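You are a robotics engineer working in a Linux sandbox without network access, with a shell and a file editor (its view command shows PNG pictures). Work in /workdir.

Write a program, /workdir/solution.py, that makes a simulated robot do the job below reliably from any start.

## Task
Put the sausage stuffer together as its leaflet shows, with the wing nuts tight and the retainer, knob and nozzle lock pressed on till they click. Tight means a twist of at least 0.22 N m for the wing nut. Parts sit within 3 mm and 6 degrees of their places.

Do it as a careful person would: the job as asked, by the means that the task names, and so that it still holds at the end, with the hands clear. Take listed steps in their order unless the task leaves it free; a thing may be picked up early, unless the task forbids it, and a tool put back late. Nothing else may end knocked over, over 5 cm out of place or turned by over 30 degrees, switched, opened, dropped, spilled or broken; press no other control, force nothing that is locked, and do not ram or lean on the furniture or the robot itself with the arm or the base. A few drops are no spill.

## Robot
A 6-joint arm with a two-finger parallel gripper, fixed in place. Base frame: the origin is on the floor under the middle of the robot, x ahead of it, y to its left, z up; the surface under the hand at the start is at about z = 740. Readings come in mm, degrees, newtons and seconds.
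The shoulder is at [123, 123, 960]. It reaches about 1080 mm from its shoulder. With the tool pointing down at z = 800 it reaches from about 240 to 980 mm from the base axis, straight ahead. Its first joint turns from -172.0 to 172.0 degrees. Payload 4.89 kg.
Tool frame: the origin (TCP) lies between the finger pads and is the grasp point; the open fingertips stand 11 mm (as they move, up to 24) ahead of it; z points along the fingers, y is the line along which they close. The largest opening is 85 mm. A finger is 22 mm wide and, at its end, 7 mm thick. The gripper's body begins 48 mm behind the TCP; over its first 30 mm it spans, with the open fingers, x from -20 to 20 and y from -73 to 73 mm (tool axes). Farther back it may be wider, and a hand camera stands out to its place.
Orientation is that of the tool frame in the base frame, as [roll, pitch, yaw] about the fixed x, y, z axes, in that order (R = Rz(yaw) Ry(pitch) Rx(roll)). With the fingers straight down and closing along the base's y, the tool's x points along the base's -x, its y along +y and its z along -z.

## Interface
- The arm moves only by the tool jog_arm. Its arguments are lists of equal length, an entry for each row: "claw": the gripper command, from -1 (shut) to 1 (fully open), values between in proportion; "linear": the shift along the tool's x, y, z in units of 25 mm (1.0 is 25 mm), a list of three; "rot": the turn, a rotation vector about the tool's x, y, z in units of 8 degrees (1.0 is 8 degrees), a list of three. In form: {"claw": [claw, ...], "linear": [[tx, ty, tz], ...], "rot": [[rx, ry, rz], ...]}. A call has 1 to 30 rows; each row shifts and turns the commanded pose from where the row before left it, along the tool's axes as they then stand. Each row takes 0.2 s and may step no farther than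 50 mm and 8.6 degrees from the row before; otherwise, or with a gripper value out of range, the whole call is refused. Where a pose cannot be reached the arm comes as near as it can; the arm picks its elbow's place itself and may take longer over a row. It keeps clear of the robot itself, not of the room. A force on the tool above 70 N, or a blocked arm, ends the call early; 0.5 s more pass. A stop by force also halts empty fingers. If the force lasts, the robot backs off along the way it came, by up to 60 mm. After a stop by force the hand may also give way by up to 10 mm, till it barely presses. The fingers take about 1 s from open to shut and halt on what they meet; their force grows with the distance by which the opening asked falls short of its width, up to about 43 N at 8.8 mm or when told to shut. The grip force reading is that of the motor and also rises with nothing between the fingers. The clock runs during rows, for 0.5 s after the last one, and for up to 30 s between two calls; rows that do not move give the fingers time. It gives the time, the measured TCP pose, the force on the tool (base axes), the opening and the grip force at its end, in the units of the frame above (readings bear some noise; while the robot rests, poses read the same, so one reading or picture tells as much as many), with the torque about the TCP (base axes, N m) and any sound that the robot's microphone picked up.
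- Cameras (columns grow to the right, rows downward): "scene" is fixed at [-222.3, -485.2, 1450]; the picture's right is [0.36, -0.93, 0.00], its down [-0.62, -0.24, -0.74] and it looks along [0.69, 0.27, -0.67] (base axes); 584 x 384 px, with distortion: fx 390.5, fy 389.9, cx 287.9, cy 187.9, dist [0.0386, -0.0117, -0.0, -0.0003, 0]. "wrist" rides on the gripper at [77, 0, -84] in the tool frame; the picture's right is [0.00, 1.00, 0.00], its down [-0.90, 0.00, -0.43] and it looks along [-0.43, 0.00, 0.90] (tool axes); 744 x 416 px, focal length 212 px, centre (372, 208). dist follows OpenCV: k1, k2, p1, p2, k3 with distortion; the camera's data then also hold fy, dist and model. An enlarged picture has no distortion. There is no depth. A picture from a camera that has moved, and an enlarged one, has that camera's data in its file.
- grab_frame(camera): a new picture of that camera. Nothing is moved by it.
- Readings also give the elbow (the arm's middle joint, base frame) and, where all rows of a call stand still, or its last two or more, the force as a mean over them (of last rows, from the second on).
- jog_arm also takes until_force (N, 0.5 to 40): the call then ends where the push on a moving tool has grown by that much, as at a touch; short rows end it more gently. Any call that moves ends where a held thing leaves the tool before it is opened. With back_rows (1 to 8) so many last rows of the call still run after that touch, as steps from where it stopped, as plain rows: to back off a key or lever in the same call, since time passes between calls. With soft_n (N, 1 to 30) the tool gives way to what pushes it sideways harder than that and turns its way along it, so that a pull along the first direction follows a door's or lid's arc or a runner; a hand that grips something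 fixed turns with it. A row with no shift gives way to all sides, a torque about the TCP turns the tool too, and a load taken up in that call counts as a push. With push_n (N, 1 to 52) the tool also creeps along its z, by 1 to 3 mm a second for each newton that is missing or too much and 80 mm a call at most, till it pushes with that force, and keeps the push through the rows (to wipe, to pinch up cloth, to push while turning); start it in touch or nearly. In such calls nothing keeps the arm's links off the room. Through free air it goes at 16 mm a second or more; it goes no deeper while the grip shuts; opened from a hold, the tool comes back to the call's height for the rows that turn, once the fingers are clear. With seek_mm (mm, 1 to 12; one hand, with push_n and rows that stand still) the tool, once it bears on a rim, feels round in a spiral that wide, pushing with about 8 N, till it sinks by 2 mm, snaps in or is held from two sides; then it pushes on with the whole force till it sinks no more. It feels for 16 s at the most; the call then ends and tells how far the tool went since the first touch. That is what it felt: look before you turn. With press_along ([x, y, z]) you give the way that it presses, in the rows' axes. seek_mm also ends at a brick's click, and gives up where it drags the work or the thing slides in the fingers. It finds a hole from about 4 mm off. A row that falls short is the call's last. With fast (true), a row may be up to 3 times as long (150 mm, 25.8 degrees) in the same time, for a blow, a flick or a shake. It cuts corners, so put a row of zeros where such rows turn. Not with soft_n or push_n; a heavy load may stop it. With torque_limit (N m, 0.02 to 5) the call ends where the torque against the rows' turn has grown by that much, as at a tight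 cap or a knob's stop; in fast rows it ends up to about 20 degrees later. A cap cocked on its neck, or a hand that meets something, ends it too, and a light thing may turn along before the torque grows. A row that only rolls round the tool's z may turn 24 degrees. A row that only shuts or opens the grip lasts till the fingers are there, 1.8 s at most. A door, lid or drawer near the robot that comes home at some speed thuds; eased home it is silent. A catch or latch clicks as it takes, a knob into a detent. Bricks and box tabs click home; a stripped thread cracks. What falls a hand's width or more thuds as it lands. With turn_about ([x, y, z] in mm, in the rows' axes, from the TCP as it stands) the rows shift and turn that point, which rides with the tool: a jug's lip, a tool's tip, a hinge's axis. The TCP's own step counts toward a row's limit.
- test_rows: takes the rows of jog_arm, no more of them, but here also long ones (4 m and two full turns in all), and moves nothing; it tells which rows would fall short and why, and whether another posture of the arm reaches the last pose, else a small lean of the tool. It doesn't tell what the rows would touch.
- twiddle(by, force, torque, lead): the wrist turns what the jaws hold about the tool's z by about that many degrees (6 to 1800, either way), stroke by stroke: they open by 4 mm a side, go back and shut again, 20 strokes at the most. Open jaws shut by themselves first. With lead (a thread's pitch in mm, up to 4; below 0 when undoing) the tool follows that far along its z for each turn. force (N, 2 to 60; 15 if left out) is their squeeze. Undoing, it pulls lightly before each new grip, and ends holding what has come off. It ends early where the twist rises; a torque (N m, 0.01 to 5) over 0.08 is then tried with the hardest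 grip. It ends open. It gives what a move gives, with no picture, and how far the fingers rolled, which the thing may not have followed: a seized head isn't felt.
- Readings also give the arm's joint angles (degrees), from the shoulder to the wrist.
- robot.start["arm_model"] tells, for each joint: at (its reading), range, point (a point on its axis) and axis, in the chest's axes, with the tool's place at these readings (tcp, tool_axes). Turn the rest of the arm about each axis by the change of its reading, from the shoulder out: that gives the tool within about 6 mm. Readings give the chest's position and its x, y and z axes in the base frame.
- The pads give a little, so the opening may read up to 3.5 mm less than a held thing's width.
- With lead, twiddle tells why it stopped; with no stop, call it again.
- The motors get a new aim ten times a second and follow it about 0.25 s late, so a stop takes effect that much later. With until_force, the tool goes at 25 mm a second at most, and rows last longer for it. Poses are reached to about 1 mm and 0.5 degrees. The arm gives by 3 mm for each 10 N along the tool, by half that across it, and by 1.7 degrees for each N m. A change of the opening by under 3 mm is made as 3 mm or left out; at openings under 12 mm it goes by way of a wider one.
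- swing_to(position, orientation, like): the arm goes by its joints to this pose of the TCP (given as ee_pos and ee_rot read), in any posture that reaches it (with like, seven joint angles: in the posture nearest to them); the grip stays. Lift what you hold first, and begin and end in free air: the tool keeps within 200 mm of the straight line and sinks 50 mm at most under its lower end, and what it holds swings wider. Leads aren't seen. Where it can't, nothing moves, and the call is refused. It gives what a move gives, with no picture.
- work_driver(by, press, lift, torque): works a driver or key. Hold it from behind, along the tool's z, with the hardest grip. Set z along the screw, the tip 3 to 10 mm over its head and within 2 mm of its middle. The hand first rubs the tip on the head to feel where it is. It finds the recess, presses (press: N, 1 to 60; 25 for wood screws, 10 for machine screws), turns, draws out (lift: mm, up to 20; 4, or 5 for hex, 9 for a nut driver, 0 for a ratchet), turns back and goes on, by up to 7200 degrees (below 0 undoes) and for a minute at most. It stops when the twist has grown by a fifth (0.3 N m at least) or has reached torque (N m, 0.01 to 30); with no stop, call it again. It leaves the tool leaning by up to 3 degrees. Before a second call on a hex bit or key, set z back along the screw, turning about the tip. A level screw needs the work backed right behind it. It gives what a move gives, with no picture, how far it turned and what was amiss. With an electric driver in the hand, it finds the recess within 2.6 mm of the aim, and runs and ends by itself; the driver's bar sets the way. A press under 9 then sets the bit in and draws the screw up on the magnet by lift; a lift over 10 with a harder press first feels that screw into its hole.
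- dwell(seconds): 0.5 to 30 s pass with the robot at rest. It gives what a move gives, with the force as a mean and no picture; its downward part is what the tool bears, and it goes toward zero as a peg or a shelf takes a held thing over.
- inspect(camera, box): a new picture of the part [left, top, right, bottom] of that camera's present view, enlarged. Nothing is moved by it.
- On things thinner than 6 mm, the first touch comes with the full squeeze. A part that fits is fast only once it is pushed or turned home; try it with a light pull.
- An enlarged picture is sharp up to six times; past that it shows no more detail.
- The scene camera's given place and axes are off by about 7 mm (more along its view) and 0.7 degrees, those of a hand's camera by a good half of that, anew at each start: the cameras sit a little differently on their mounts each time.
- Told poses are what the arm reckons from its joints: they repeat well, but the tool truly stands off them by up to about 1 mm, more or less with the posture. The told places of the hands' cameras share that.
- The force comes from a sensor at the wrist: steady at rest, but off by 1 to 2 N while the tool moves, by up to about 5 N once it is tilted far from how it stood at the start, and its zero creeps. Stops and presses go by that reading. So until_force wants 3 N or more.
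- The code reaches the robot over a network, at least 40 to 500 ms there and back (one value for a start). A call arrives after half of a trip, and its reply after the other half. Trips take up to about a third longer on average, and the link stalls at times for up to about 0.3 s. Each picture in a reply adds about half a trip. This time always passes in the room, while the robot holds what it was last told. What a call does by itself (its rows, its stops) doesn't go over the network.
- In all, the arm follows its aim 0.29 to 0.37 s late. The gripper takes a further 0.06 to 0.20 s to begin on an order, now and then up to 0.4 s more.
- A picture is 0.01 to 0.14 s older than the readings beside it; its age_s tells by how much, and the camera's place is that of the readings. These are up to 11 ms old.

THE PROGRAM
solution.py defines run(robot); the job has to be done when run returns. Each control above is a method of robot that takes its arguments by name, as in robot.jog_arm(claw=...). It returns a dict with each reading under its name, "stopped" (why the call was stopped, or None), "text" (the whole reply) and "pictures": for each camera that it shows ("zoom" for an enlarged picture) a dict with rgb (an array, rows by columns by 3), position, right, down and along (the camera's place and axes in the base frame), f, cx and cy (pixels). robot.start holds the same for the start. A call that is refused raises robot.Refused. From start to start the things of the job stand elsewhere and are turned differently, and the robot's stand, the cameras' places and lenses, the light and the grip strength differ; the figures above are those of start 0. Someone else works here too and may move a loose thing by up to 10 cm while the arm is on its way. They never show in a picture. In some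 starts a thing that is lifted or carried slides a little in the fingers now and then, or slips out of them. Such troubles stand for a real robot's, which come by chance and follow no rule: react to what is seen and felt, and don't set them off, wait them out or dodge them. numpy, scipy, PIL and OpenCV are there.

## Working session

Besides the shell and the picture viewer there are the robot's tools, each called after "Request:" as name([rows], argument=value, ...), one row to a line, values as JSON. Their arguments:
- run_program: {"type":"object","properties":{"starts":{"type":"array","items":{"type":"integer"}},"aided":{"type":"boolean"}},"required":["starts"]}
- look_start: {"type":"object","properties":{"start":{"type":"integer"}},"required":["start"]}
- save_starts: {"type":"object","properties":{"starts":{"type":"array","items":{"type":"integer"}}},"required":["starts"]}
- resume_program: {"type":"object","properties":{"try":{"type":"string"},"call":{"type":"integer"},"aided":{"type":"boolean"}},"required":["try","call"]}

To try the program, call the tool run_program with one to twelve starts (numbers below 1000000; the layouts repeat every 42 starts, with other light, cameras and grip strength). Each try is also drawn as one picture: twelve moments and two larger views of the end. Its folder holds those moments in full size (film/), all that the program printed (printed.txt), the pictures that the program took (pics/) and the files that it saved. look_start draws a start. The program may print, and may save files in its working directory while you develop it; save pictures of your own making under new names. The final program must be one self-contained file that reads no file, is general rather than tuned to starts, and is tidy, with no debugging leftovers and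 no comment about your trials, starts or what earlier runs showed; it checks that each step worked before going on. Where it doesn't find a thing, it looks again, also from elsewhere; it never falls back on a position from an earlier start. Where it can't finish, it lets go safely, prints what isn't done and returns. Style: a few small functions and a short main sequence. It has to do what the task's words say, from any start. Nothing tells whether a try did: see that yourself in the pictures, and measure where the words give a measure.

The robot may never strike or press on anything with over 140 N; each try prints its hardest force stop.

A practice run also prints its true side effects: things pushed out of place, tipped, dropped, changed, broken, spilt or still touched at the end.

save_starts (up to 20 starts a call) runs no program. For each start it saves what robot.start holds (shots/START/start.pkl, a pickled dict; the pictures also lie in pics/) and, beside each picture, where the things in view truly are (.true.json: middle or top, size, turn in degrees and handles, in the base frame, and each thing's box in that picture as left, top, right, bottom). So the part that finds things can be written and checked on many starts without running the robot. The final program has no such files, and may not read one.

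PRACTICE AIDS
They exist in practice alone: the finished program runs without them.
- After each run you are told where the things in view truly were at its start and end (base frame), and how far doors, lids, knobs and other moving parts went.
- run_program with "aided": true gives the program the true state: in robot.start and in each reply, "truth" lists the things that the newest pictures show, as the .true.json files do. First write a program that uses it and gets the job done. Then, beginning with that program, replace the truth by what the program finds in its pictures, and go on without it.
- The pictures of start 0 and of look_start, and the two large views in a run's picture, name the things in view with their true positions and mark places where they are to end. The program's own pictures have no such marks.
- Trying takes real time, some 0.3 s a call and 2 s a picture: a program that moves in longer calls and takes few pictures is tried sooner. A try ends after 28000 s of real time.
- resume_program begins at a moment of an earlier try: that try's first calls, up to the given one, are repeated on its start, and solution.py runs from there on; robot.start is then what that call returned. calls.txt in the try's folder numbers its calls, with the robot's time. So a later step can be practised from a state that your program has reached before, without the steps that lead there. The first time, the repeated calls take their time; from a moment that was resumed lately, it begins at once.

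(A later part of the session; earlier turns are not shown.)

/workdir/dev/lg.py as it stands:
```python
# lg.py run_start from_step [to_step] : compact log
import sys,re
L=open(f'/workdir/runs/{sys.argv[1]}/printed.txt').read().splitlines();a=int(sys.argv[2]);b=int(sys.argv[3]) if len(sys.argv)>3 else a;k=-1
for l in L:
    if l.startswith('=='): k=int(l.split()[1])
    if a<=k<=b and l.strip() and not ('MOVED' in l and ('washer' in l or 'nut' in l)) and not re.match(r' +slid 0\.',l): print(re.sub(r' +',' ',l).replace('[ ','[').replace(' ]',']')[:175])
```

Request:
run_program(starts=[2,4,9,10,17,6,7,12,15,18], aided=true)

```text
start 2: the program ran to its end; ended at 2284 s after 1621 calls; force stops 0; side effects: none; picture: runs/030_start2/film.png
truly, at the start (base frame, mm): outlet cup middle [597.0, -137.0, 774.0], turned -135.0 degrees; gasket middle [631.0, 55.0, 760.0], turned -135.0 degrees; plunger middle [824.0, -101.0, 839.0], turned 52.0 degrees; piston seal middle [571.0, -6.0, 761.0], turned -135.0 degrees; barrel middle [693.0, -214.0, 810.0], turned -80.0 degrees; cross head middle [744.0, -15.0, 756.0], turned -126.0 degrees; guide bush middle [95.0, -419.0, 753.0], turned -126.0 degrees; washer middle [222.0, -363.0, 759.0], turned -135.0 degrees; washer middle [173.0, -413.0, 759.0], turned -135.0 degrees; steel nozzle middle [150.0, -521.0, 761.0], turned 77.0 degrees; wide nozzle middle [221.0, -647.0, 792.0], turned 179.0 degrees; thin nozzle middle [371.0, -479.0, 782.0], turned -78.0 degrees; retainer disc middle [513.0, -64.0, 755.0], turned -135.0 degrees; wing nut middle [225.0, -419.0, 758.0], turned -154.0 degrees; wing nut middle [281.0, -677.0, 758.0], turned 62.0 degrees; palm knob middle [324.0, -437.0, 768.0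], turned -135.0 degrees
truly, at the end (base frame, mm): outlet cup middle [477.0, -336.0, 779.0], turned -135.0 degrees; plunger middle [487.0, -347.0, 881.0], turned 51.0 degrees; barrel middle [487.0, -346.0, 852.0], turned -49.0 degrees; cross head middle [487.0, -346.0, 918.0], turned -135.0 degrees; guide bush middle [487.0, -346.0, 925.0], turned -90.0 degrees; washer middle [531.0, -302.0, 926.0], turned -132.0 degrees; washer middle [443.0, -390.0, 926.0], turned -150.0 degrees; steel nozzle middle [425.0, -284.0, 770.0], turned -136.0 degrees; wide nozzle middle [494.0, -237.0, 797.0], turned 114.0 degrees; thin nozzle middle [378.0, -352.0, 787.0], turned -73.0 degrees; wing nut middle [531.0, -302.0, 938.0], turned 169.0 degrees; wing nut middle [443.0, -390.0, 938.0], turned 23.0 degrees; palm knob middle [487.0, -347.0, 975.0], turned -140.0 degrees; nozzle lock middle [455.0, -314.0, 795.0], turned -135.0 degrees; stuffer base middle [470.0, -328.0, 841.0], turned -135.0 degrees; stuffer leaflet middle [639.0, -498.0, 873.0], turned -135.0 degrees

start 4: the program ran to its end; ended at 10811 s after 4547 calls; force stops 0; side effects: stuffer lock is still touched; picture: runs/030_start4/film.png
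truly, at the start (base frame, mm): outlet cup middle [707.0, -120.0, 774.0], turned -135.0 degrees; gasket middle [742.0, 71.0, 760.0], turned -135.0 degrees; plunger middle [786.0, -199.0, 839.0], turned -135.0 degrees; piston seal middle [682.0, 11.0, 761.0], turned -135.0 degrees; barrel middle [908.0, -74.0, 810.0], turned -137.0 degrees; cross head middle [824.0, -93.0, 756.0], turned 134.0 degrees; guide bush middle [363.0, -578.0, 760.0], turned -73.0 degrees; washer middle [322.0, -313.0, 759.0], turned -134.0 degrees; washer middle [273.0, -363.0, 759.0], turned -134.0 degrees; steel nozzle middle [169.0, -450.0, 760.0], turned -35.0 degrees; wide nozzle middle [298.0, -675.0, 752.0], turned -58.0 degrees; thin nozzle middle [395.0, -384.0, 782.0], turned -57.0 degrees; retainer disc middle [594.0, 7.0, 752.0], turned 152.0 degrees; wing nut middle [424.0, -451.0, 758.0], turned 108.0 degrees; wing nut middle [232.0, -553.0, 748.0], turned -159.0 degrees; palm knob middle [507.0, -462.0, 768.0], turned 81.0 degrees
truly, at the end (base frame, mm): outlet cup middle [584.0, -301.0, 779.0], turned -135.0 degrees; plunger middle [594.0, -312.0, 881.0], turned -127.0 degrees; barrel middle [594.0, -311.0, 852.0], turned -84.0 degrees; cross head middle [594.0, -311.0, 918.0], turned 45.0 degrees; guide bush middle [594.0, -311.0, 925.0], turned -80.0 degrees; washer middle [638.0, -267.0, 926.0], turned -126.0 degrees; washer middle [550.0, -354.0, 926.0], turned -134.0 degrees; steel nozzle middle [531.0, -250.0, 770.0], turned -134.0 degrees; wide nozzle middle [298.0, -675.0, 752.0], turned -58.0 degrees; thin nozzle middle [395.0, -384.0, 782.0], turned -57.0 degrees; wing nut middle [638.0, -267.0, 938.0], turned 159.0 degrees; wing nut middle [550.0, -355.0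, 938.0], turned 161.0 degrees; palm knob middle [594.0, -312.0, 975.0], turned 88.0 degrees; nozzle lock middle [561.0, -280.0, 804.0], turned 45.0 degrees; stuffer base middle [576.0, -293.0, 841.0], turned -135.0 degrees; stuffer leaflet middle [745.0, -462.0, 873.0], turned -135.0 degrees

start 9: the program ran to its end; ended at 2156 s after 1594 calls; force stops 0; side effects: none; picture: runs/030_start9/film.png
truly, at the start (base frame, mm): outlet cup middle [934.0, -46.0, 774.0], turned 154.0 degrees; gasket middle [755.0, 88.0, 760.0], turned -135.0 degrees; plunger middle [798.0, -183.0, 839.0], turned -135.0 degrees; piston seal middle [695.0, 29.0, 761.0], turned -135.0 degrees; barrel middle [819.0, -94.0, 810.0], turned 133.0 degrees; cross head middle [801.0, -14.0, 756.0], turned -135.0 degrees; guide bush middle [332.0, -700.0, 750.0], turned 23.0 degrees; washer middle [328.0, -328.0, 759.0], turned -135.0 degrees; washer middle [279.0, -378.0, 759.0], turned -135.0 degrees; steel nozzle middle [223.0, -522.0, 758.0], turned 171.0 degrees; wide nozzle middle [276.0, -581.0, 792.0], turned 175.0 degrees; thin nozzle middle [508.0, -522.0, 782.0], turned -130.0 degrees; retainer disc middle [725.0, -112.0, 755.0], turned 136.0 degrees; wing nut middle [392.0, -350.0, 758.0], turned 32.0 degrees; wing nut middle [411.0, -536.0, 758.0], turned 38.0 degrees; palm knob middle [424.0, -423.0, 768.0], turned 147.0 degrees
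truly, at the end (base frame, mm): outlet cup middle [583.0, -300.0, 779.0], turned -135.0 degrees; plunger middle [593.0, -310.0, 881.0], turned -135.0 degrees; barrel middle [593.0, -310.0, 852.0], turned -178.0 degrees; cross head middle [593.0, -311.0, 918.0], turned -135.0 degrees; guide bush middle [593.0, -310.0, 925.0], turned 120.0 degrees; washer middle [637.0, -267.0, 926.0], turned -137.0 degrees; washer middle [550.0, -354.0, 926.0], turned -133.0 degrees; steel nozzle middle [531.0, -248.0, 770.0], turned -135.0 degrees; wide nozzle middle [600.0, -201.0, 797.0], turned 124.0 degrees; thin nozzle middle [484.0, -317.0, 787.0], turned -13.0 degrees; wing nut middle [637.0, -267.0, 938.0], turned 6.0 degrees; wing nut middle [549.0, -354.0, 938.0], turned -175.0 degrees; palm knob middle [593.0, -310.0, 975.0], turned 148.0 degrees; nozzle lock middle [561.0, -278.0, 795.0], turned -135.0 degrees; stuffer base middle [576.0, -293.0, 841.0], turned -135.0 degrees; nozzle board middle [353.0, -480.0, 753.0], turned -135.0 degrees

start 10: the program ran to its end; ended at 2554 s after 1681 calls; force stops 0; side effects: none; picture: runs/030_start10/film.png
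truly, at the start (base frame, mm): outlet cup middle [884.0, -156.0, 774.0], turned -135.0 degrees; gasket middle [919.0, 36.0, 760.0], turned -135.0 degrees; plunger middle [1018.0, -204.0, 839.0], turned 8.0 degrees; piston seal middle [858.0, -24.0, 761.0], turned -135.0 degrees; barrel middle [940.0, -107.0, 810.0], turned -51.0 degrees; cross head middle [1039.0, -14.0, 755.0], turned 47.0 degrees; guide bush middle [510.0, -489.0, 760.0], turned -132.0 degrees; washer middle [496.0, -347.0, 759.0], turned -133.0 degrees; washer middle [449.0, -398.0, 759.0], turned -133.0 degrees; steel nozzle middle [442.0, -609.0, 757.0], turned 21.0 degrees; wide nozzle middle [491.0, -548.0, 792.0], turned -52.0 degrees; thin nozzle middle [653.0, -525.0, 782.0], turned -172.0 degrees; retainer disc middle [770.0, -35.0, 754.0], turned 150.0 degrees; wing nut middle [587.0, -388.0, 758.0], turned 57.0 degrees; wing nut middle [593.0, -568.0, 758.0], turned 23.0 degrees; palm knob middle [630.0, -436.0, 768.0], turned 179.0 degrees
truly, at the end (base frame, mm): outlet cup middle [760.0, -336.0, 779.0], turned -136.0 degrees; plunger middle [770.0, -347.0, 881.0], turned -39.0 degrees; barrel middle [771.0, -347.0, 852.0], turned 21.0 degrees; cross head middle [771.0, -346.0, 918.0], turned 45.0 degrees; guide bush middle [770.0, -347.0, 925.0], turned -137.0 degrees; washer middle [814.0, -303.0, 926.0], turned -135.0 degrees; washer middle [727.0, -389.0, 926.0], turned -104.0 degrees; steel nozzle middle [709.0, -283.0, 771.0], turned -136.0 degrees; wide nozzle middle [777.0, -236.0, 797.0], turned -108.0 degrees; thin nozzle middle [660.0, -352.0, 787.0], turned -59.0 degrees; wing nut middle [726.0, -390.0, 938.0], turned -142.0 degrees; wing nut middle [814.0, -302.0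, 938.0], turned 168.0 degrees; palm knob middle [770.0, -347.0, 975.0], turned -178.0 degrees; nozzle lock middle [739.0, -314.0, 795.0], turned -136.0 degrees; stuffer base middle [752.0, -328.0, 841.0], turned -135.0 degrees; nozzle board middle [527.0, -498.0, 753.0], turned -133.0 degrees

start 17: the program ran to its end; ended at 2721 s after 1549 calls; force stops 0; side effects: none; picture: runs/030_start17/film.png
truly, at the start (base frame, mm): outlet cup middle [785.0, -35.0, 774.0], turned -133.0 degrees; gasket middle [813.0, 157.0, 760.0], turned -133.0 degrees; plunger middle [868.0, -84.0, 839.0], turned -150.0 degrees; piston seal middle [755.0, 95.0, 761.0], turned -133.0 degrees; barrel middle [949.0, -23.0, 810.0], turned -87.0 degrees; cross head middle [863.0, 56.0, 756.0], turned -133.0 degrees; guide bush middle [457.0, -447.0, 760.0], turned -55.0 degrees; washer middle [399.0, -257.0, 759.0], turned -135.0 degrees; washer middle [349.0, -307.0, 759.0], turned -135.0 degrees; steel nozzle middle [290.0, -473.0, 756.0], turned -89.0 degrees; wide nozzle middle [302.0, -344.0, 792.0], turned -53.0 degrees; thin nozzle middle [461.0, -290.0, 782.0], turned -129.0 degrees; retainer disc middle [638.0, 36.0, 755.0], turned 43.0 degrees; wing nut middle [416.0, -349.0, 758.0], turned -11.0 degrees; wing nut middle [372.0, -411.0, 758.0], turned -24.0 degrees; palm knob middle [521.0, -280.0, 761.0], turned 135.0 degrees
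truly, at the end (base frame, mm): outlet cup middle [654.0, -230.0, 779.0], turned -135.0 degrees; plunger middle [664.0, -240.0, 881.0], turned -159.0 degrees; barrel middle [664.0, -240.0, 852.0], turned -150.0 degrees; cross head middle [663.0, -240.0, 918.0], turned -135.0 degrees; guide bush middle [663.0, -240.0, 925.0], turned -69.0 degrees; washer middle [708.0, -196.0, 926.0], turned -161.0 degrees; washer middle [620.0, -283.0, 926.0], turned -157.0 degrees; steel nozzle middle [603.0, -178.0, 770.0], turned -135.0 degrees; wide nozzle middle [670.0, -131.0, 797.0], turned -113.0 degrees; thin nozzle middle [554.0, -246.0, 787.0], turned 1.0 degrees; wing nut middle [708.0, -196.0, 938.0], turned -40.0 degrees; wing nut middle [620.0, -284.0, 938.0], turned -87.0 degrees; palm knob middle [664.0, -240.0, 975.0], turned 48.0 degrees; nozzle lock middle [632.0, -208.0, 795.0], turned -135.0 degrees; stuffer base middle [646.0, -222.0, 841.0], turned -135.0 degrees; stuffer leaflet middle [817.0, -402.0, 873.0], turned -134.0 degrees

start 6: the program ran to its end; ended at 2160 s after 1537 calls; force stops 0; side effects: none; picture: runs/030_start6/film.png
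truly, at the start (base frame, mm): outlet cup middle [623.0, -175.0, 774.0], turned -137.0 degrees; gasket middle [664.0, 15.0, 760.0], turned -137.0 degrees; plunger middle [739.0, -230.0, 839.0], turned 36.0 degrees; piston seal middle [602.0, -43.0, 761.0], turned -137.0 degrees; barrel middle [814.0, -89.0, 810.0], turned -161.0 degrees; cross head middle [706.0, -89.0, 756.0], turned -137.0 degrees; guide bush middle [271.0, -720.0, 760.0], turned -60.0 degrees; washer middle [259.0, -382.0, 759.0], turned -138.0 degrees; washer middle [207.0, -429.0, 759.0], turned -138.0 degrees; steel nozzle middle [141.0, -583.0, 758.0], turned -65.0 degrees; wide nozzle middle [324.0, -617.0, 792.0], turned -36.0 degrees; thin nozzle middle [434.0, -552.0, 782.0], turned 43.0 degrees; retainer disc middle [731.0, -151.0, 755.0], turned -39.0 degrees; wing nut middle [346.0, -426.0, 758.0], turned -13.0 degrees; wing nut middle [265.0, -581.0, 758.0], turned -39.0 degrees; palm knob middle [395.0, -487.0, 768.0], turned 45.0 degrees
truly, at the end (base frame, mm): outlet cup middle [512.0, -371.0, 779.0], turned -134.0 degrees; plunger middle [522.0, -381.0, 881.0], turned 39.0 degrees; barrel middle [522.0, -380.0, 852.0], turned -52.0 degrees; cross head middle [522.0, -381.0, 918.0], turned -135.0 degrees; guide bush middle [522.0, -381.0, 925.0], turned -64.0 degrees; washer middle [478.0, -424.0, 926.0], turned 158.0 degrees; washer middle [567.0, -338.0, 926.0], turned -115.0 degrees; steel nozzle middle [459.0, -320.0, 771.0], turned 39.0 degrees; wide nozzle middle [529.0, -271.0, 797.0], turned -89.0 degrees; thin nozzle middle [413.0, -387.0, 787.0], turned 141.0 degrees; wing nut middle [478.0, -425.0, 938.0], turned -146.0 degrees; wing nut middle [566.0, -337.0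, 938.0], turned -56.0 degrees; palm knob middle [522.0, -381.0, 975.0], turned 57.0 degrees; nozzle lock middle [490.0, -349.0, 795.0], turned -134.0 degrees; stuffer base middle [505.0, -363.0, 841.0], turned -135.0 degrees; stuffer leaflet middle [674.0, -533.0, 873.0], turned -135.0 degrees

start 7: the program ran to its end; ended at 2277 s after 1661 calls; force stops 0; side effects: none; picture: runs/030_start7/film.png
truly, at the start (base frame, mm): outlet cup middle [860.0, -99.0, 774.0], turned -133.0 degrees; gasket middle [889.0, 93.0, 760.0], turned -133.0 degrees; plunger middle [942.0, -176.0, 839.0], turned -133.0 degrees; piston seal middle [831.0, 31.0, 761.0], turned -133.0 degrees; barrel middle [989.0, -83.0, 810.0], turned 67.0 degrees; cross head middle [938.0, -8.0, 756.0], turned -133.0 degrees; guide bush middle [580.0, -568.0, 760.0], turned -131.0 degrees; washer middle [469.0, -328.0, 759.0], turned -135.0 degrees; washer middle [420.0, -378.0, 759.0], turned -135.0 degrees; steel nozzle middle [345.0, -525.0, 756.0], turned -26.0 degrees; wide nozzle middle [361.0, -393.0, 792.0], turned 11.0 degrees; thin nozzle middle [610.0, -490.0, 782.0], turned 20.0 degrees; retainer disc middle [775.0, -28.0, 755.0], turned -133.0 degrees; wing nut middle [279.0, -456.0, 750.0], turned 131.0 degrees; wing nut middle [435.0, -448.0, 758.0], turned 48.0 degrees; palm knob middle [508.0, -369.0, 768.0], turned 111.0 degrees
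truly, at the end (base frame, mm): outlet cup middle [725.0, -300.0, 779.0], turned -135.0 degrees; plunger middle [735.0, -311.0, 881.0], turned -139.0 degrees; barrel middle [735.0, -311.0, 852.0], turned 131.0 degrees; cross head middle [735.0, -311.0, 918.0], turned -135.0 degrees; guide bush middle [735.0, -311.0, 925.0], turned -127.0 degrees; washer middle [779.0, -267.0, 926.0], turned -136.0 degrees; washer middle [691.0, -355.0, 926.0], turned -124.0 degrees; steel nozzle middle [673.0, -248.0, 771.0], turned -135.0 degrees; wide nozzle middle [742.0, -201.0, 797.0], turned 44.0 degrees; thin nozzle middle [625.0, -317.0, 787.0], turned 54.0 degrees; wing nut middle [691.0, -354.0, 938.0], turned 83.0 degrees; wing nut middle [779.0, -267.0, 938.0], turned 67.0 degrees; palm knob middle [735.0, -311.0, 975.0], turned 106.0 degrees; nozzle lock middle [703.0, -278.0, 795.0], turned -135.0 degrees; stuffer base middle [717.0, -293.0, 841.0], turned -135.0 degrees; nozzle board middle [494.0, -480.0, 753.0], turned -135.0 degrees

start 12: the program ran to its end; ended at 1960 s after 1383 calls; force stops 0; side effects: none; picture: runs/030_start12/film.png
truly, at the start (base frame, mm): outlet cup middle [672.0, -155.0, 774.0], turned -135.0 degrees; gasket middle [706.0, 36.0, 760.0], turned -135.0 degrees; plunger middle [892.0, -89.0, 839.0], turned 70.0 degrees; piston seal middle [646.0, -24.0, 761.0], turned -135.0 degrees; barrel middle [793.0, -149.0, 810.0], turned -35.0 degrees; cross head middle [834.0, -15.0, 755.0], turned 39.0 degrees; guide bush middle [197.0, -444.0, 760.0], turned -59.0 degrees; washer middle [293.0, -363.0, 759.0], turned -135.0 degrees; washer middle [243.0, -413.0, 759.0], turned -135.0 degrees; steel nozzle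 middle [118.0, -494.0, 759.0], turned 94.0 degrees; wide nozzle middle [342.0, -579.0, 792.0], turned 46.0 degrees; thin nozzle middle [379.0, -416.0, 782.0], turned 133.0 degrees; retainer disc middle [588.0, -82.0, 755.0], turned -135.0 degrees; wing nut middle [314.0, -390.0, 758.0], turned -135.0 degrees; wing nut middle [329.0, -646.0, 758.0], turned 70.0 degrees; palm knob middle [339.0, -457.0, 768.0], turned -24.0 degrees
truly, at the end (base frame, mm): outlet cup middle [548.0, -336.0, 779.0], turned -135.0 degrees; plunger middle [557.0, -347.0, 881.0], turned 61.0 degrees; barrel middle [557.0, -346.0, 852.0], turned -146.0 degrees; cross head middle [558.0, -346.0, 918.0], turned 45.0 degrees; guide bush middle [557.0, -346.0, 925.0], turned -69.0 degrees; washer middle [602.0, -302.0, 926.0], turned -136.0 degrees; washer middle [514.0, -390.0, 926.0], turned -132.0 degrees; steel nozzle middle [116.0, -494.0, 759.0], turned 93.0 degrees; wide nozzle middle [339.0, -582.0, 792.0], turned 45.0 degrees; thin nozzle middle [378.0, -419.0, 782.0], turned 132.0 degrees; wing nut middle [514.0, -390.0, 938.0], turned 156.0 degrees; wing nut middle [529.0, -505.0, 747.0], turned 6.0 degrees; palm knob middle [338.0, -460.0, 768.0], turned -24.0 degrees; nozzle lock middle [251.0, -555.0, 758.0], turned 73.0 degrees; stuffer leaflet middle [710.0, -498.0, 873.0], turned -135.0 degrees; stuffer base middle [540.0, -328.0, 841.0], turned -135.0 degrees

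start 15: the program ran to its end; ended at 2105 s after 1573 calls; force stops 0; side effects: none; picture: runs/030_start15/film.png
truly, at the start (base frame, mm): outlet cup middle [778.0, -120.0, 774.0], turned -135.0 degrees; gasket middle [812.0, 71.0, 760.0], turned -135.0 degrees; plunger middle [857.0, -200.0, 839.0], turned -135.0 degrees; piston seal middle [752.0, 11.0, 761.0], turned -135.0 degrees; barrel middle [938.0, -86.0, 810.0], turned -89.0 degrees; cross head middle [858.0, -31.0, 756.0], turned -135.0 degrees; guide bush middle [388.0, -613.0, 760.0], turned -52.0 degrees; washer middle [399.0, -328.0, 759.0], turned -135.0 degrees; washer middle [349.0, -378.0, 759.0], turned -135.0 degrees; steel nozzle middle [337.0, -452.0, 761.0], turned 55.0 degrees; wide nozzle middle [370.0, -701.0, 752.0], turned -42.0 degrees; thin nozzle middle [565.0, -458.0, 782.0], turned 94.0 degrees; retainer disc middle [651.0, -14.0, 754.0], turned 28.0 degrees; wing nut middle [452.0, -381.0, 760.0], turned -135.0 degrees; wing nut middle [423.0, -448.0, 758.0], turned 38.0 degrees; palm knob middle [508.0, -438.0, 768.0], turned -135.0 degrees
truly, at the end (base frame, mm): outlet cup middle [653.0, -300.0, 779.0], turned -134.0 degrees; plunger middle [664.0, -310.0, 881.0], turned -133.0 degrees; barrel middle [664.0, -310.0, 852.0], turned 173.0 degrees; cross head middle [664.0, -311.0, 918.0], turned -135.0 degrees; guide bush middle [664.0, -310.0, 925.0], turned -54.0 degrees; washer middle [707.0, -267.0, 926.0], turned 171.0 degrees; washer middle [620.0, -355.0, 926.0], turned 170.0 degrees; steel nozzle middle [600.0, -249.0, 770.0], turned -134.0 degrees; wide nozzle middle [671.0, -202.0, 797.0], turned -90.0 degrees; thin nozzle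 middle [554.0, -316.0, 787.0], turned -10.0 degrees; wing nut middle [708.0, -267.0, 938.0], turned -163.0 degrees; wing nut middle [620.0, -354.0, 938.0], turned 34.0 degrees; palm knob middle [664.0, -310.0, 975.0], turned -126.0 degrees; nozzle lock middle [631.0, -278.0, 795.0], turned -134.0 degrees; stuffer base middle [646.0, -293.0, 841.0], turned -135.0 degrees; stuffer leaflet middle [804.0, -479.0, 873.0], turned -135.0 degrees

start 18: the program ran to its end; ended at 2284 s after 1598 calls; force stops 0; side effects: none; picture: runs/030_start18/film.png
truly, at the start (base frame, mm): outlet cup middle [848.0, -191.0, 774.0], turned -135.0 degrees; gasket middle [883.0, 1.0, 760.0], turned -135.0 degrees; plunger middle [928.0, -270.0, 839.0], turned -135.0 degrees; piston seal middle [823.0, -59.0, 761.0], turned -135.0 degrees; barrel middle [1018.0, -177.0, 810.0], turned 112.0 degrees; cross head middle [928.0, -83.0, 756.0], turned -115.0 degrees; guide bush middle [468.0, -693.0, 760.0], turned 82.0 degrees; washer middle [470.0, -399.0, 759.0], turned -135.0 degrees; washer middle [420.0, -448.0, 759.0], turned -135.0 degrees; steel nozzle middle [563.0, -652.0, 761.0], turned 19.0 degrees; wide nozzle middle [403.0, -511.0, 792.0], turned -82.0 degrees; thin nozzle middle [658.0, -583.0, 782.0], turned 58.0 degrees; retainer disc middle [746.0, -77.0, 755.0], turned 41.0 degrees; wing nut middle [535.0, -488.0, 758.0], turned 126.0 degrees; wing nut middle [368.0, -576.0, 758.0], turned 35.0 degrees; palm knob middle [616.0, -465.0, 759.0], turned -109.0 degrees
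truly, at the end (base frame, mm): outlet cup middle [725.0, -372.0, 779.0], turned -135.0 degrees; plunger middle [735.0, -382.0, 881.0], turned -137.0 degrees; barrel middle [734.0, -382.0, 852.0], turned 18.0 degrees; cross head middle [735.0, -381.0, 918.0], turned -135.0 degrees; guide bush middle [735.0, -382.0, 925.0], turned 73.0 degrees; washer middle [779.0, -337.0, 926.0], turned -136.0 degrees; washer middle [691.0, -425.0, 926.0], turned -160.0 degrees; steel nozzle middle [672.0, -320.0, 770.0], turned -135.0 degrees; wide nozzle middle [741.0, -272.0, 797.0], turned -62.0 degrees; thin nozzle middle [625.0, -388.0, 787.0], turned 80.0 degrees; wing nut middle [691.0, -425.0, 938.0], turned -24.0 degrees; wing nut middle [778.0, -337.0, 938.0], turned 4.0 degrees; palm knob middle [735.0, -382.0, 975.0], turned -73.0 degrees; nozzle lock middle [703.0, -349.0, 795.0], turned -135.0 degrees; stuffer base middle [717.0, -363.0, 841.0], turned -135.0 degrees; stuffer leaflet middle [887.0, -533.0, 873.0], turned -135.0 degrees
```

```bash
cd /workdir/dev; python3 sm.py 030 2 9 10 17 6 7 15 18 | grep -v "confirm" | cut -c1-150; python3 lg.py 030_start4 14 | grep -v "confirm" | cut -c1-140 | head -50
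```

```text
##### 030_start2
== 0 outlet cup 208.4 cpu 44
 slid 1.2 [ 0.1 0. -1.3] -1.3
== 4 retainer disc 523.4 cpu 6
 slid 1.3 [-0.8 0. -0.9] -0.4
== 10 wing nut 1033.0 cpu 85
 slid 1.1 [ 2.4 0. -1.7] -2.9
== 11 wing nut 1405.6 cpu 96
 slid 1.2 [-0.4 0. -1.2] -1.2
== 12 palm knob 1744.6 cpu 101
 #117 locate palm knob 0.59 moved [-0.5 0.2 1.2] tilt 0.0 at [180.4 -51.5 -4.9] TRUE-est [-51.3 16.4 -0.6] tilt 0/0
Trying again: the palm knob has been moved.
== 16 thin nozzle 2203.9 cpu 1
ALL DONE 2280.5 cpu 127
 0@208 1@300 2@362 3@431 4@523 5@652 6@762 7@834 8@904 9@971 10@1033(2) 11@1406(5) 12@1745 13@1867 14@1944(2) 15@2121 16@2204
##### 030_start6
== 0 outlet cup 173.9 cpu 47
 slid 1.3 [-0.9 0. -0.4] -0.9
== 1 gasket 260.0 cpu 52
== 10 wing nut 1010.0 cpu 90
 slid 1.1 [-1.9 0. 1.6] -6.1
 #88 watch [0.88 0.79] [-1.5 -0.5 2.1 -0.1 -0. 2.5] gap 20.8 35.6 TRUE-est [0.5 1.4 3. ] tilt 90/91
== 11 wing nut 1390.1 cpu 99
== 13 steel nozzle 1788.4 cpu 
== 16 thin nozzle 2073.6 cpu 1
ALL DONE 2156.2 cpu 123
 0@174 1@260 2@321 3@392 4@475(4) 5@628 6@740 7@816 8@888 9@949 10@1010(2) 11@1390(2) 12@1704 13@1788(5) 14@1881 15@2008 16@2074
##### 030_start7
== 1 gasket 225.4 cpu 47
Trying again: the gasket slipped out of the fingers.
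== 5 barrel 582.6 cpu 67
Trying again: the barrel slipped out of the fingers.
== 8 washer 895.8 cpu 86
== 10 wing nut 1018.5 cpu 91
 slid 1.1 [-0.5 0. -1.2] -0.1
== 11 wing nut 1315.2 cpu 97
== 14 nozzle lock 1800.3 cpu 1
Trying again: the nozzle lock slipped out of the fingers.
Trying again: the nozzle lock slipped out of the fingers.
== 16 thin nozzle 2203.2 cpu 1
ALL DONE 2272.1 cpu 135
 0@141 1@225 2@299 3@357 4@448 5@583(3) 6@764 7@826 8@896 9@961 10@1018(2) 11@1315(2) 12@1634 13@1723 14@1800 15@2131 16@2203
##### 030_start9
== 0 outlet cup 195.5 cpu 57
== 2 plunger 346.6 cpu 66
== 4 retainer disc 496.4 cpu 7
 #40 locate retainer disc 0.85 moved [-0.1 0.9 0.6] tilt 0.0 at [-235.1 -48.5 -4.9] TRUE-est [-1.3 -2.9 -1. ] tilt 0/0
== 7 guide bush 807.0 cpu 93
== 10 wing nut 1059.8 cpu 102
 #92 locate wing nut 0.73 moved [ 0.4 -0.1 -2.5] tilt 89.7 at [287.2 20.1 0.2] TRUE-est [-1. -0.4 2.6] tilt 90/90
 #94 watch [0.72 0.67] [-3.1 0.1 3.5 -0.3 -0. 1.3] gap 20.8 26.9 TRUE-est [-1.3 -0.2 2.6] tilt 90/90
 slid 1.6 [-1.9 0. 2. ] -7.1
 #95 watch [0.82 0.81] [ 0.9 -0.1 -1.1 1.9 0.1 0.6] gap 20.8 27.5 TRUE-est [-1.5 -0.5 2.5] tilt 90/90
 #96 watch [0.79 0.64] [-0.1 -0. -0.2 -0.4 -0. 0.7] gap 20.8 26.8 TRUE-est [-1.3 0.8 2.1] tilt 90/90
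== 11 wing nut 1416.6 cpu 111
== 16 thin nozzle 2061.6 cpu 1
ALL DONE 2151.2 cpu 136
 0@196 1@286 2@347 3@404 4@496(3) 5@630 6@738 7@807(2) 8@927 9@990(3) 10@1060(2) 11@1417(2) 12@1736 13@1813 14@1874 15@1992 16@2062
##### 030_start10
== 2 plunger 350.7 cpu 58
== 10 wing nut 1120.6 cpu 94
Trying again: the fingers did not get hold of the wing nut.
 #91 locate wing nut 0.33 moved [0.4 7.8 3.7] tilt 85.6 at [272.2 18.7 6. ] TRUE-est [ 4.9 10.2 -3.9] tilt 90/86
Trying again: the wing nut is not where it should be.
Trying again: the wing nut does not sit in the fingers as it should.
 slid 2.0 [-3.2 0. 3.2] -9.1
 #106 watch [0.81 0.73] [-1.5 0.2 1.7 -2.7 -0. -3.3] gap 20.7 36.8 TRUE-est [-2.8 -1.1 4.4] tilt 91/93
== 11 wing nut 1679.3 cpu 115
 slid 1.7 [-1.7 0. 3.6] -14.6
 #128 watch [0.78 0.81] [ 2.6 0.8 -2.9 -2.5 -0.1 0.4] gap 20.7 36.2 TRUE-est [-0.4 0.5 4.5] tilt 90/92
== 16 thin nozzle 2467.6 cpu 1
ALL DONE 2549.7 cpu 146
 0@178(3) 1@282 2@351 3@437 4@540 5@686(4) 6@823(4) 7@915 8@989 9@1057 10@1121(2) 11@1679(2) 12@2074 13@2172 14@2256 15@2394 16@2468
##### 030_start15
== 3 piston seal 371.2 cpu 67
 slid 1.3 [-1.6 0. 0.4] -0.3
== 10 wing nut 964.8 cpu 98
== 11 wing nut 1306.0 cpu 104
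== 16 thin nozzle 2012.0 cpu 1
ALL DONE 2101.2 cpu 136
 0@168 1@252 2@308 3@371 4@463 5@596(6) 6@716 7@778 8@844 9@904 10@965(7) 11@1306 12@1550 13@1623(4) 14@1710(2) 15@1941(2) 16@2012
##### 030_start17
== 0 outlet cup 205.8 cpu 50
 #7 locate outlet cup 0.21 moved [-3.3 -2.4 10. ] tilt 16.7 at [-227.4 -52.6 1.7] TRUE-est [-24.1 9. -9.9] tilt 0/17
Trying again: the outlet cup is not where it should be.
== 3 piston seal 559.1 cpu 68
 slid 1.1 [-1.3 0. 0.3] 0.6
== 4 retainer disc 673.3 cpu 7
 #42 watch [0.95 0.72] [-0.5 0.1 0.7 0. -0. -0. ] gap 43.6 30.9 TRUE-est [ 2.2 -1. 0.4] tilt 0/0
 !! MOVED palm knob [ 521. -280. 761.] [ 518. -277. 761.] tilt 90 t 790.9 hand [ 700. -192. 997.]
== 5 barrel 835.7 cpu 85
 #49 watch [0.94 0.92] [ 0.1 0. -0.1 -0. -0. -0. ] gap 51.1 31.4 TRUE-est [ 2.1 -0.9 0.1] tilt 0/0
== 10 wing nut 1336.5 cpu 103
 slid 1.2 [-2.7 0. 2.2] -5.3
 #87 watch [0.88 0.83] [-0.2 0. 0.4 -0.1 0.2 0. ] gap 38.3 31.9 TRUE-est [-0.2 -1. -2. ] tilt 90/94
 slid 1.1 [-0.5 0. -1. ] 0.8
== 11 wing nut 1728.4 cpu 111
== 16 thin nozzle 2611.4 cpu 1
ALL DONE 2715.4 cpu 140
 0@206 1@396 2@480 3@559 4@673 5@836(5) 6@992 7@1078 8@1171 9@1253 10@1336(2) 11@1728(2) 12@2136 13@2271(2) 14@2372 15@2520 16@2611
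##### 030_start18
== 3 piston seal 347.8 cpu 73
 slid 7.8 [-4.3 0. -3. ] 9.6
Trying again: the piston seal gave way as it was gripped.
 #32 locate piston seal 0.74 moved [ 2.6 -1.5 -1.8] tilt 4.6 at [-0. 2.1 43.3] TRUE-est [-2.6 1.8 1.5] tilt 0/5
== 10 wing nut 1010.5 cpu 106
 slid 2.6 [-0.9 0. 3.3] -7.6
== 11 wing nut 1450.0 cpu 119
== 16 thin nozzle 2207.5 cpu 1
ALL DONE 2279.3 cpu 154
 0@111 1@222 2@288 3@348 4@512 5@633(3) 6@744 7@817 8@889 9@948 10@1010(4) 11@1450(2) 12@1765 13@1923(3) 14@2007 15@2135 16@2208
== 14 nozzle lock 2403.3 cpu 169
 #162 locate nozzle lock 0.88 moved [-1. -0.5 0.6] tilt 0.0 at [304.6 -37. -5.4] unseen
 plan True 2.9 w 38 tilt 24 origin in tool [2.23 0. 28.36]
 at pick -3.6 [-0.12 -0.27 -0.25] [-1.2, 0.2, 1.5] 38.0 37.6
 #164 watch [0.82 0.77] [-1. 0.7 0.5 0.1 -0.2 -0.1] gap 38.0 37.3 unseen
 #165 watch [0.83 0.78] [0.3 -0.1 -0.3 0.1 0.1 -0.] gap 38.0 38.1 unseen
 #166 watch [0.84 0.79] [0.4 0.1 -0.4 -0.2 0.4 0.1] gap 38.0 37.8 unseen
 lower 6.7 at [0.2 -42.9 39.7] off [-0.19 0.35] [-0.7, 0.3, 1.3] True 38.0 None
 feel 6.5 None
 #167 watch [0.82 0.77] [0.2 0.1 -0.3 -0.2 0.4 0.1] gap 38.0 37.3 unseen
 lower 6.6 at [-0.2 -41.8 39.6] off [-0.14 -0.2] [-0.4, 1.0, 0.6] True 38.0 None
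 feel 6.7 None
 #168 watch [0.8 0.75] [0.1 0.1 -0.2 0. 0.3 -0.] gap 38.0 37.6 unseen
 lower 6.7 at [0.3 -41.2 39.7] off [0.41 -0.08] [-0.6, 0.6, 0.6] True 38.0 None
 feel 6.8 None
 #169 watch [0.82 0.77] [0.1 0.1 -0.2 0.1 0.3 -0.] gap 38.0 37.9 unseen
 lower 6.7 at [1.6 -42.6 39.7] off [-0.41 -0.03] [-0.3, 0.2, 1.0] True 38.0 None
 feel 6.6 None
 #170 watch [0.83 0.77] [0.3 -0. -0.5 0.3 0.2 -0.1] gap 38.0 37.9 unseen
 lower 6.3 at [0.7 -43.4 39.3] off [0.12 0.33] [-0.9, 0.8, 1.6] True 38.0 None
 feel 6.4 None
 #171 watch [0.82 0.77] [0.3 0. -0.6 0.1 0.2 -0.] gap 38.0 37.6 unseen
 lower 6.4 at [-0.1 -43.7 39.4] off [-0.02 0.22] [-1.2, -0.1, 0.5] True 38.0 None
 feel 6.3 None
 #172 watch [0.83 0.78] [0.2 0.1 -0.5 0.1 0.1 -0.] gap 38.0 38.4 unseen
 lower 6.4 at [0.2 -42.7 39.4] off [-0.5 -0.73] [-0.4, -0.1, 0.6] True 38.0 None
 feel 6.5 None
 #173 watch [0.83 0.78] [0.2 0. -0.5 0.3 0.1 -0.1] gap 38.0 38.1 unseen
 lower 6.3 at [-0.8 -40.8 39.3] off [-0. -0.5] [-1.0, 0.1, 1.0] True 38.0 None
 feel 6.5 None
 #174 watch [0.83 0.78] [0.2 0. -0.6 0.3 0.1 -0.1] gap 38.0 37.9 unseen
 lower 6.4 at [0.1 -40.8 39.4] off [-0.27 0.1] [-0.2, 0.6, 1.0] True 38.0 None
 feel 6.4 None
 #175 watch [0.83 0.77] [0.2 -0. -0.7 0.4 0.1 -0.2] gap 38.0 37.9 unseen
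 lower 6.1 at [1.4 -40.6 39.1] off [0.04 -0.26] [-0.6, -0.4, 0.6] True 38.0 None
 feel 6.3 None
 #176 watch [0.83 0.77] [0.2 -0.1 -0.8 0.3 0.1 -0.2] gap 38.0 38.3 unseen
 lower 6.3 at [2.1 -41.6 39.3] off [0.06 -0.05] [-0.5, 0.1, 0.6] True 38.0 None
 feel 6.3 None
 #177 watch [0.81 0.76] [0.2 -0.1 -0.8 0.5 0.1 -0.2] gap 38.0 37.5 unseen
 lower 6.2 at [3.1 -42.7 39.2] off [-0.44 -0.71] [-0.9, -0.3, 0.3] True 38.0 None
 feel 6.2 None
 #178 watch [0.8 0.74] [0.3 -0.1 -1.1 0.2 0.1 -0.1] gap 38.0 38.0 unseen
 lower 6.2 at [2.2 -44.1 39.2] off [-0.48 -0.24] [-1.2, 0.2, 1.3] True 38.0 None
 feel 6.3 None
 #179 watch [0.81 0.76] [0.3 -0.1 -1. 0.3 -0. -0.1] gap 38.0 37.5 unseen
 lower 5.9 at [0.5 -45.1 38.9] off [-0.28 0.47] [-0.9, 0.1, 1.2] True 38.0 None
 feel 6.2 None
 #180 watch [0.82 0.77] [0.1 -0. -0.9 0.3 -0.1 -0.1] gap 38.0 37.7 unseen
 lower 6.0 at [-0.4 -43.9 39.] off [0.17 -0.42] [-0.7, 0.1, 1.2] True 38.0 NoneTraceback (most recent call last):
  File "/workdir/dev/lg.py", line 6, in <module>
    if a<=k<=b and l.strip() and not ('MOVED' in l and ('washer' in l or 'nut' in l)) and not re.match(r' +slid 0\.',l): print(re.sub(r' +',' ',l).replace('[ ','[').replace(' ]',']')[:175])
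                                                                                                                         ~~~~~^^^^^^^^^^^^^^^^^^^^^^^^^^^^^^^^^^^^^^^^^^^^^^^^^^^^^^^^^^^^^^^
BrokenPipeError: [Errno 32] Broken pipe
```

```bash
cd /workdir/dev; python3 lg.py 030_start12 10 11 | grep -v "confirm\|stroke" | cut -c1-150 | tail -50
```

```text
 plan False 4.0 w 11.5 tilt 10 origin in tool [-2.01 5.75 27.77]
Trying again: the wing nut has been moved.
 survey 325 -65 ['wing nut'] 1608.9
 doubt wing nut 0.69 [191. 68. 2.] 128
 #127 locate wing nut 0.88 moved [0.1 0.8 -0.4] tilt 127.5 at [187.7 75.2 7.8] TRUE-est [-0.2 0.2 -0.1] tilt 129/127
 #128 locate wing nut 0.88 moved [-0.2 -0.2 0.2] tilt 129.9 at [188.1 74.9 8.6] TRUE-est [0.1 0.4 -0.6] tilt 129/130
 plan False 3.3 w 38 tilt 34 origin in tool [-3.98 0. 18.34]
 at pick -3.9 [0.12 0.61 -1.87] [-0.7, 3.4, 7.0] 38.1 34.8
 !! MOVED wide nozzle [342. -579. 792.] [339. -582. 792.] tilt 0 t 1689.7 hand [466. -525. 775.]
 #130 watch [0.87 0.82] [-0.9 -0.1 1.8 0.1 3.4 -0.7] gap 38.1 34.7 TRUE-est [0.7 -0.3 -0.9] tilt 127/130
 #131 watch [0.94 0.89] [0.7 0.1 -1. 0. -0.7 -0.2] gap 38.1 35.0 TRUE-est [0.9 -0.2 -0.6] tilt 127/130
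 #132 watch [0.92 0.87] [0.6 0.1 -0.9 0. -1.3 -0.4] gap 38.1 35.0 TRUE-est [0.1 -0. -0.5] tilt 88/90
 lower 1.6 at [187.5 75.2 4.3] off [0.15 -0.2] [0.6, 0.8, 1.2] True 38.1 None
 #133 locate wing nut 0.88 moved [-1.1 -2.4 -0.3] tilt 90.9 at [189.9 75.9 2.5] TRUE-est [-0.5 -0.2 0.3] tilt 90/91
 result False [251.88 75.9 -169.51] 90.9
 #134 locate wing nut 0.90 moved [-0.1 0.1 0.8] tilt 89.8 at [190.1 75.8 3.4] TRUE-est [-0.4 -0.3 -0.8] tilt 90/90
 plan False 10.1 w 38 tilt 48 origin in tool [4.6 0. 30.64]
 at pick -2.8 [0.3 -0.07 -0.74] [-0.4, 1.1, 3.0] 38.1 32.9
 #136 watch [0.91 0.86] [2.1 -0.3 -2.2 0.7 2.2 -0.6] gap 38.1 33.3 TRUE-est [-0.3 -0.3 -0.] tilt 90/90
 #137 watch [0.94 0.9] [-1.6 0.2 2.2 -0.9 -2.5 0.8] gap 38.1 32.6 TRUE-est [-0.3 -0.3 -0.2] tilt 90/90
 #138 watch [0.97 0.82] [-1.6 0.3 2.5 -0.5 -4.3 0.4] gap 37.5 31.4 TRUE-est [-0. 0.3 -0.3] tilt 1/1
 lower 1.4 at [190. 65.2 -4.4] off [-0.08 0.1] [0.1, 0.7, -0.1] True 37.5 None
 #139 locate wing nut 0.52 moved [-0.2 0. 0.9] tilt 0.0 at [190.1 65.2 -5.] TRUE-est [-0.5 0.4 -0.4] tilt 0/0
 #140 locate wing nut 0.77 moved [-0.2 0.6 0.5] tilt 0.0 at [189.9 64.7 -4.5] TRUE-est [-0.3 -0.2 -0.9] tilt 0/0
 result False [251.86 64.68 -176.49] 0.1
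 #141 locate wing nut 0.84 moved [0.2 0. 1.5] tilt 0.0 at [189.7 64.8 -4.4] TRUE-est [-0.4 -0.2 -1.] tilt 0/0
 plan True 1.4 w 5 tilt 0 origin in tool [0. 0. 36.39]
 at pick -5.5 [0.76 0.39 0.31] [0.3, 1.0, 1.6] 4.9 35.0
 #143 watch [0.74 0.68] [-0.6 0.1 -0.4 0.4 -0.4 0.] gap 4.9 34.6 TRUE-est [-0. -0.6 0.5] tilt 0/0
 #144 watch [0.71 0.69] [-0.2 0. 0. 0.3 0.8 0.] gap 4.9 34.7 TRUE-est [-0. -0.8 0.6] tilt 0/0
Trying again: the wing nut slipped out of the fingers.
 survey 0 -45 ['wing nut'] 1841.2
 doubt wing nut 0.71 [133. 91. -8.] 121
 #146 locate wing nut 0.85 moved [-0. 0. 0.2] tilt 124.5 at [137.4 97.9 -2.6] TRUE-est [0.3 -0.8 -0.1] tilt 129/125
Trying again: there is no way to grip the wing nut.
Trying again: there is no way to grip the wing nut.
Trying again: there is no way to grip the wing nut.
Trying again: there is no way to grip the wing nut.
Trying again: there is no way to grip the wing nut.
Trying again: there is no way to grip the wing nut.
Trying again: there is no way to grip the wing nut.
Trying again: there is no way to grip the wing nut.
Trying again: there is no way to grip the wing nut.
Traceback (most recent call last):
 File "solution.py", line 1789, in run
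 save_state(job,k);LOG('==',k,STEPS[k].kind.name,job.arm.reading['time'],'cpu',round(time.process_time()));job.install(STEPS[k])
 ~~~~~~~~~~~^^^^^^^^^^
 File "solution.py", line 1698, in install
 raise Stuck(f"the {step.kind.name} could not be fitted")
<run_path>.Stuck: the wing nut could not be fitted
```

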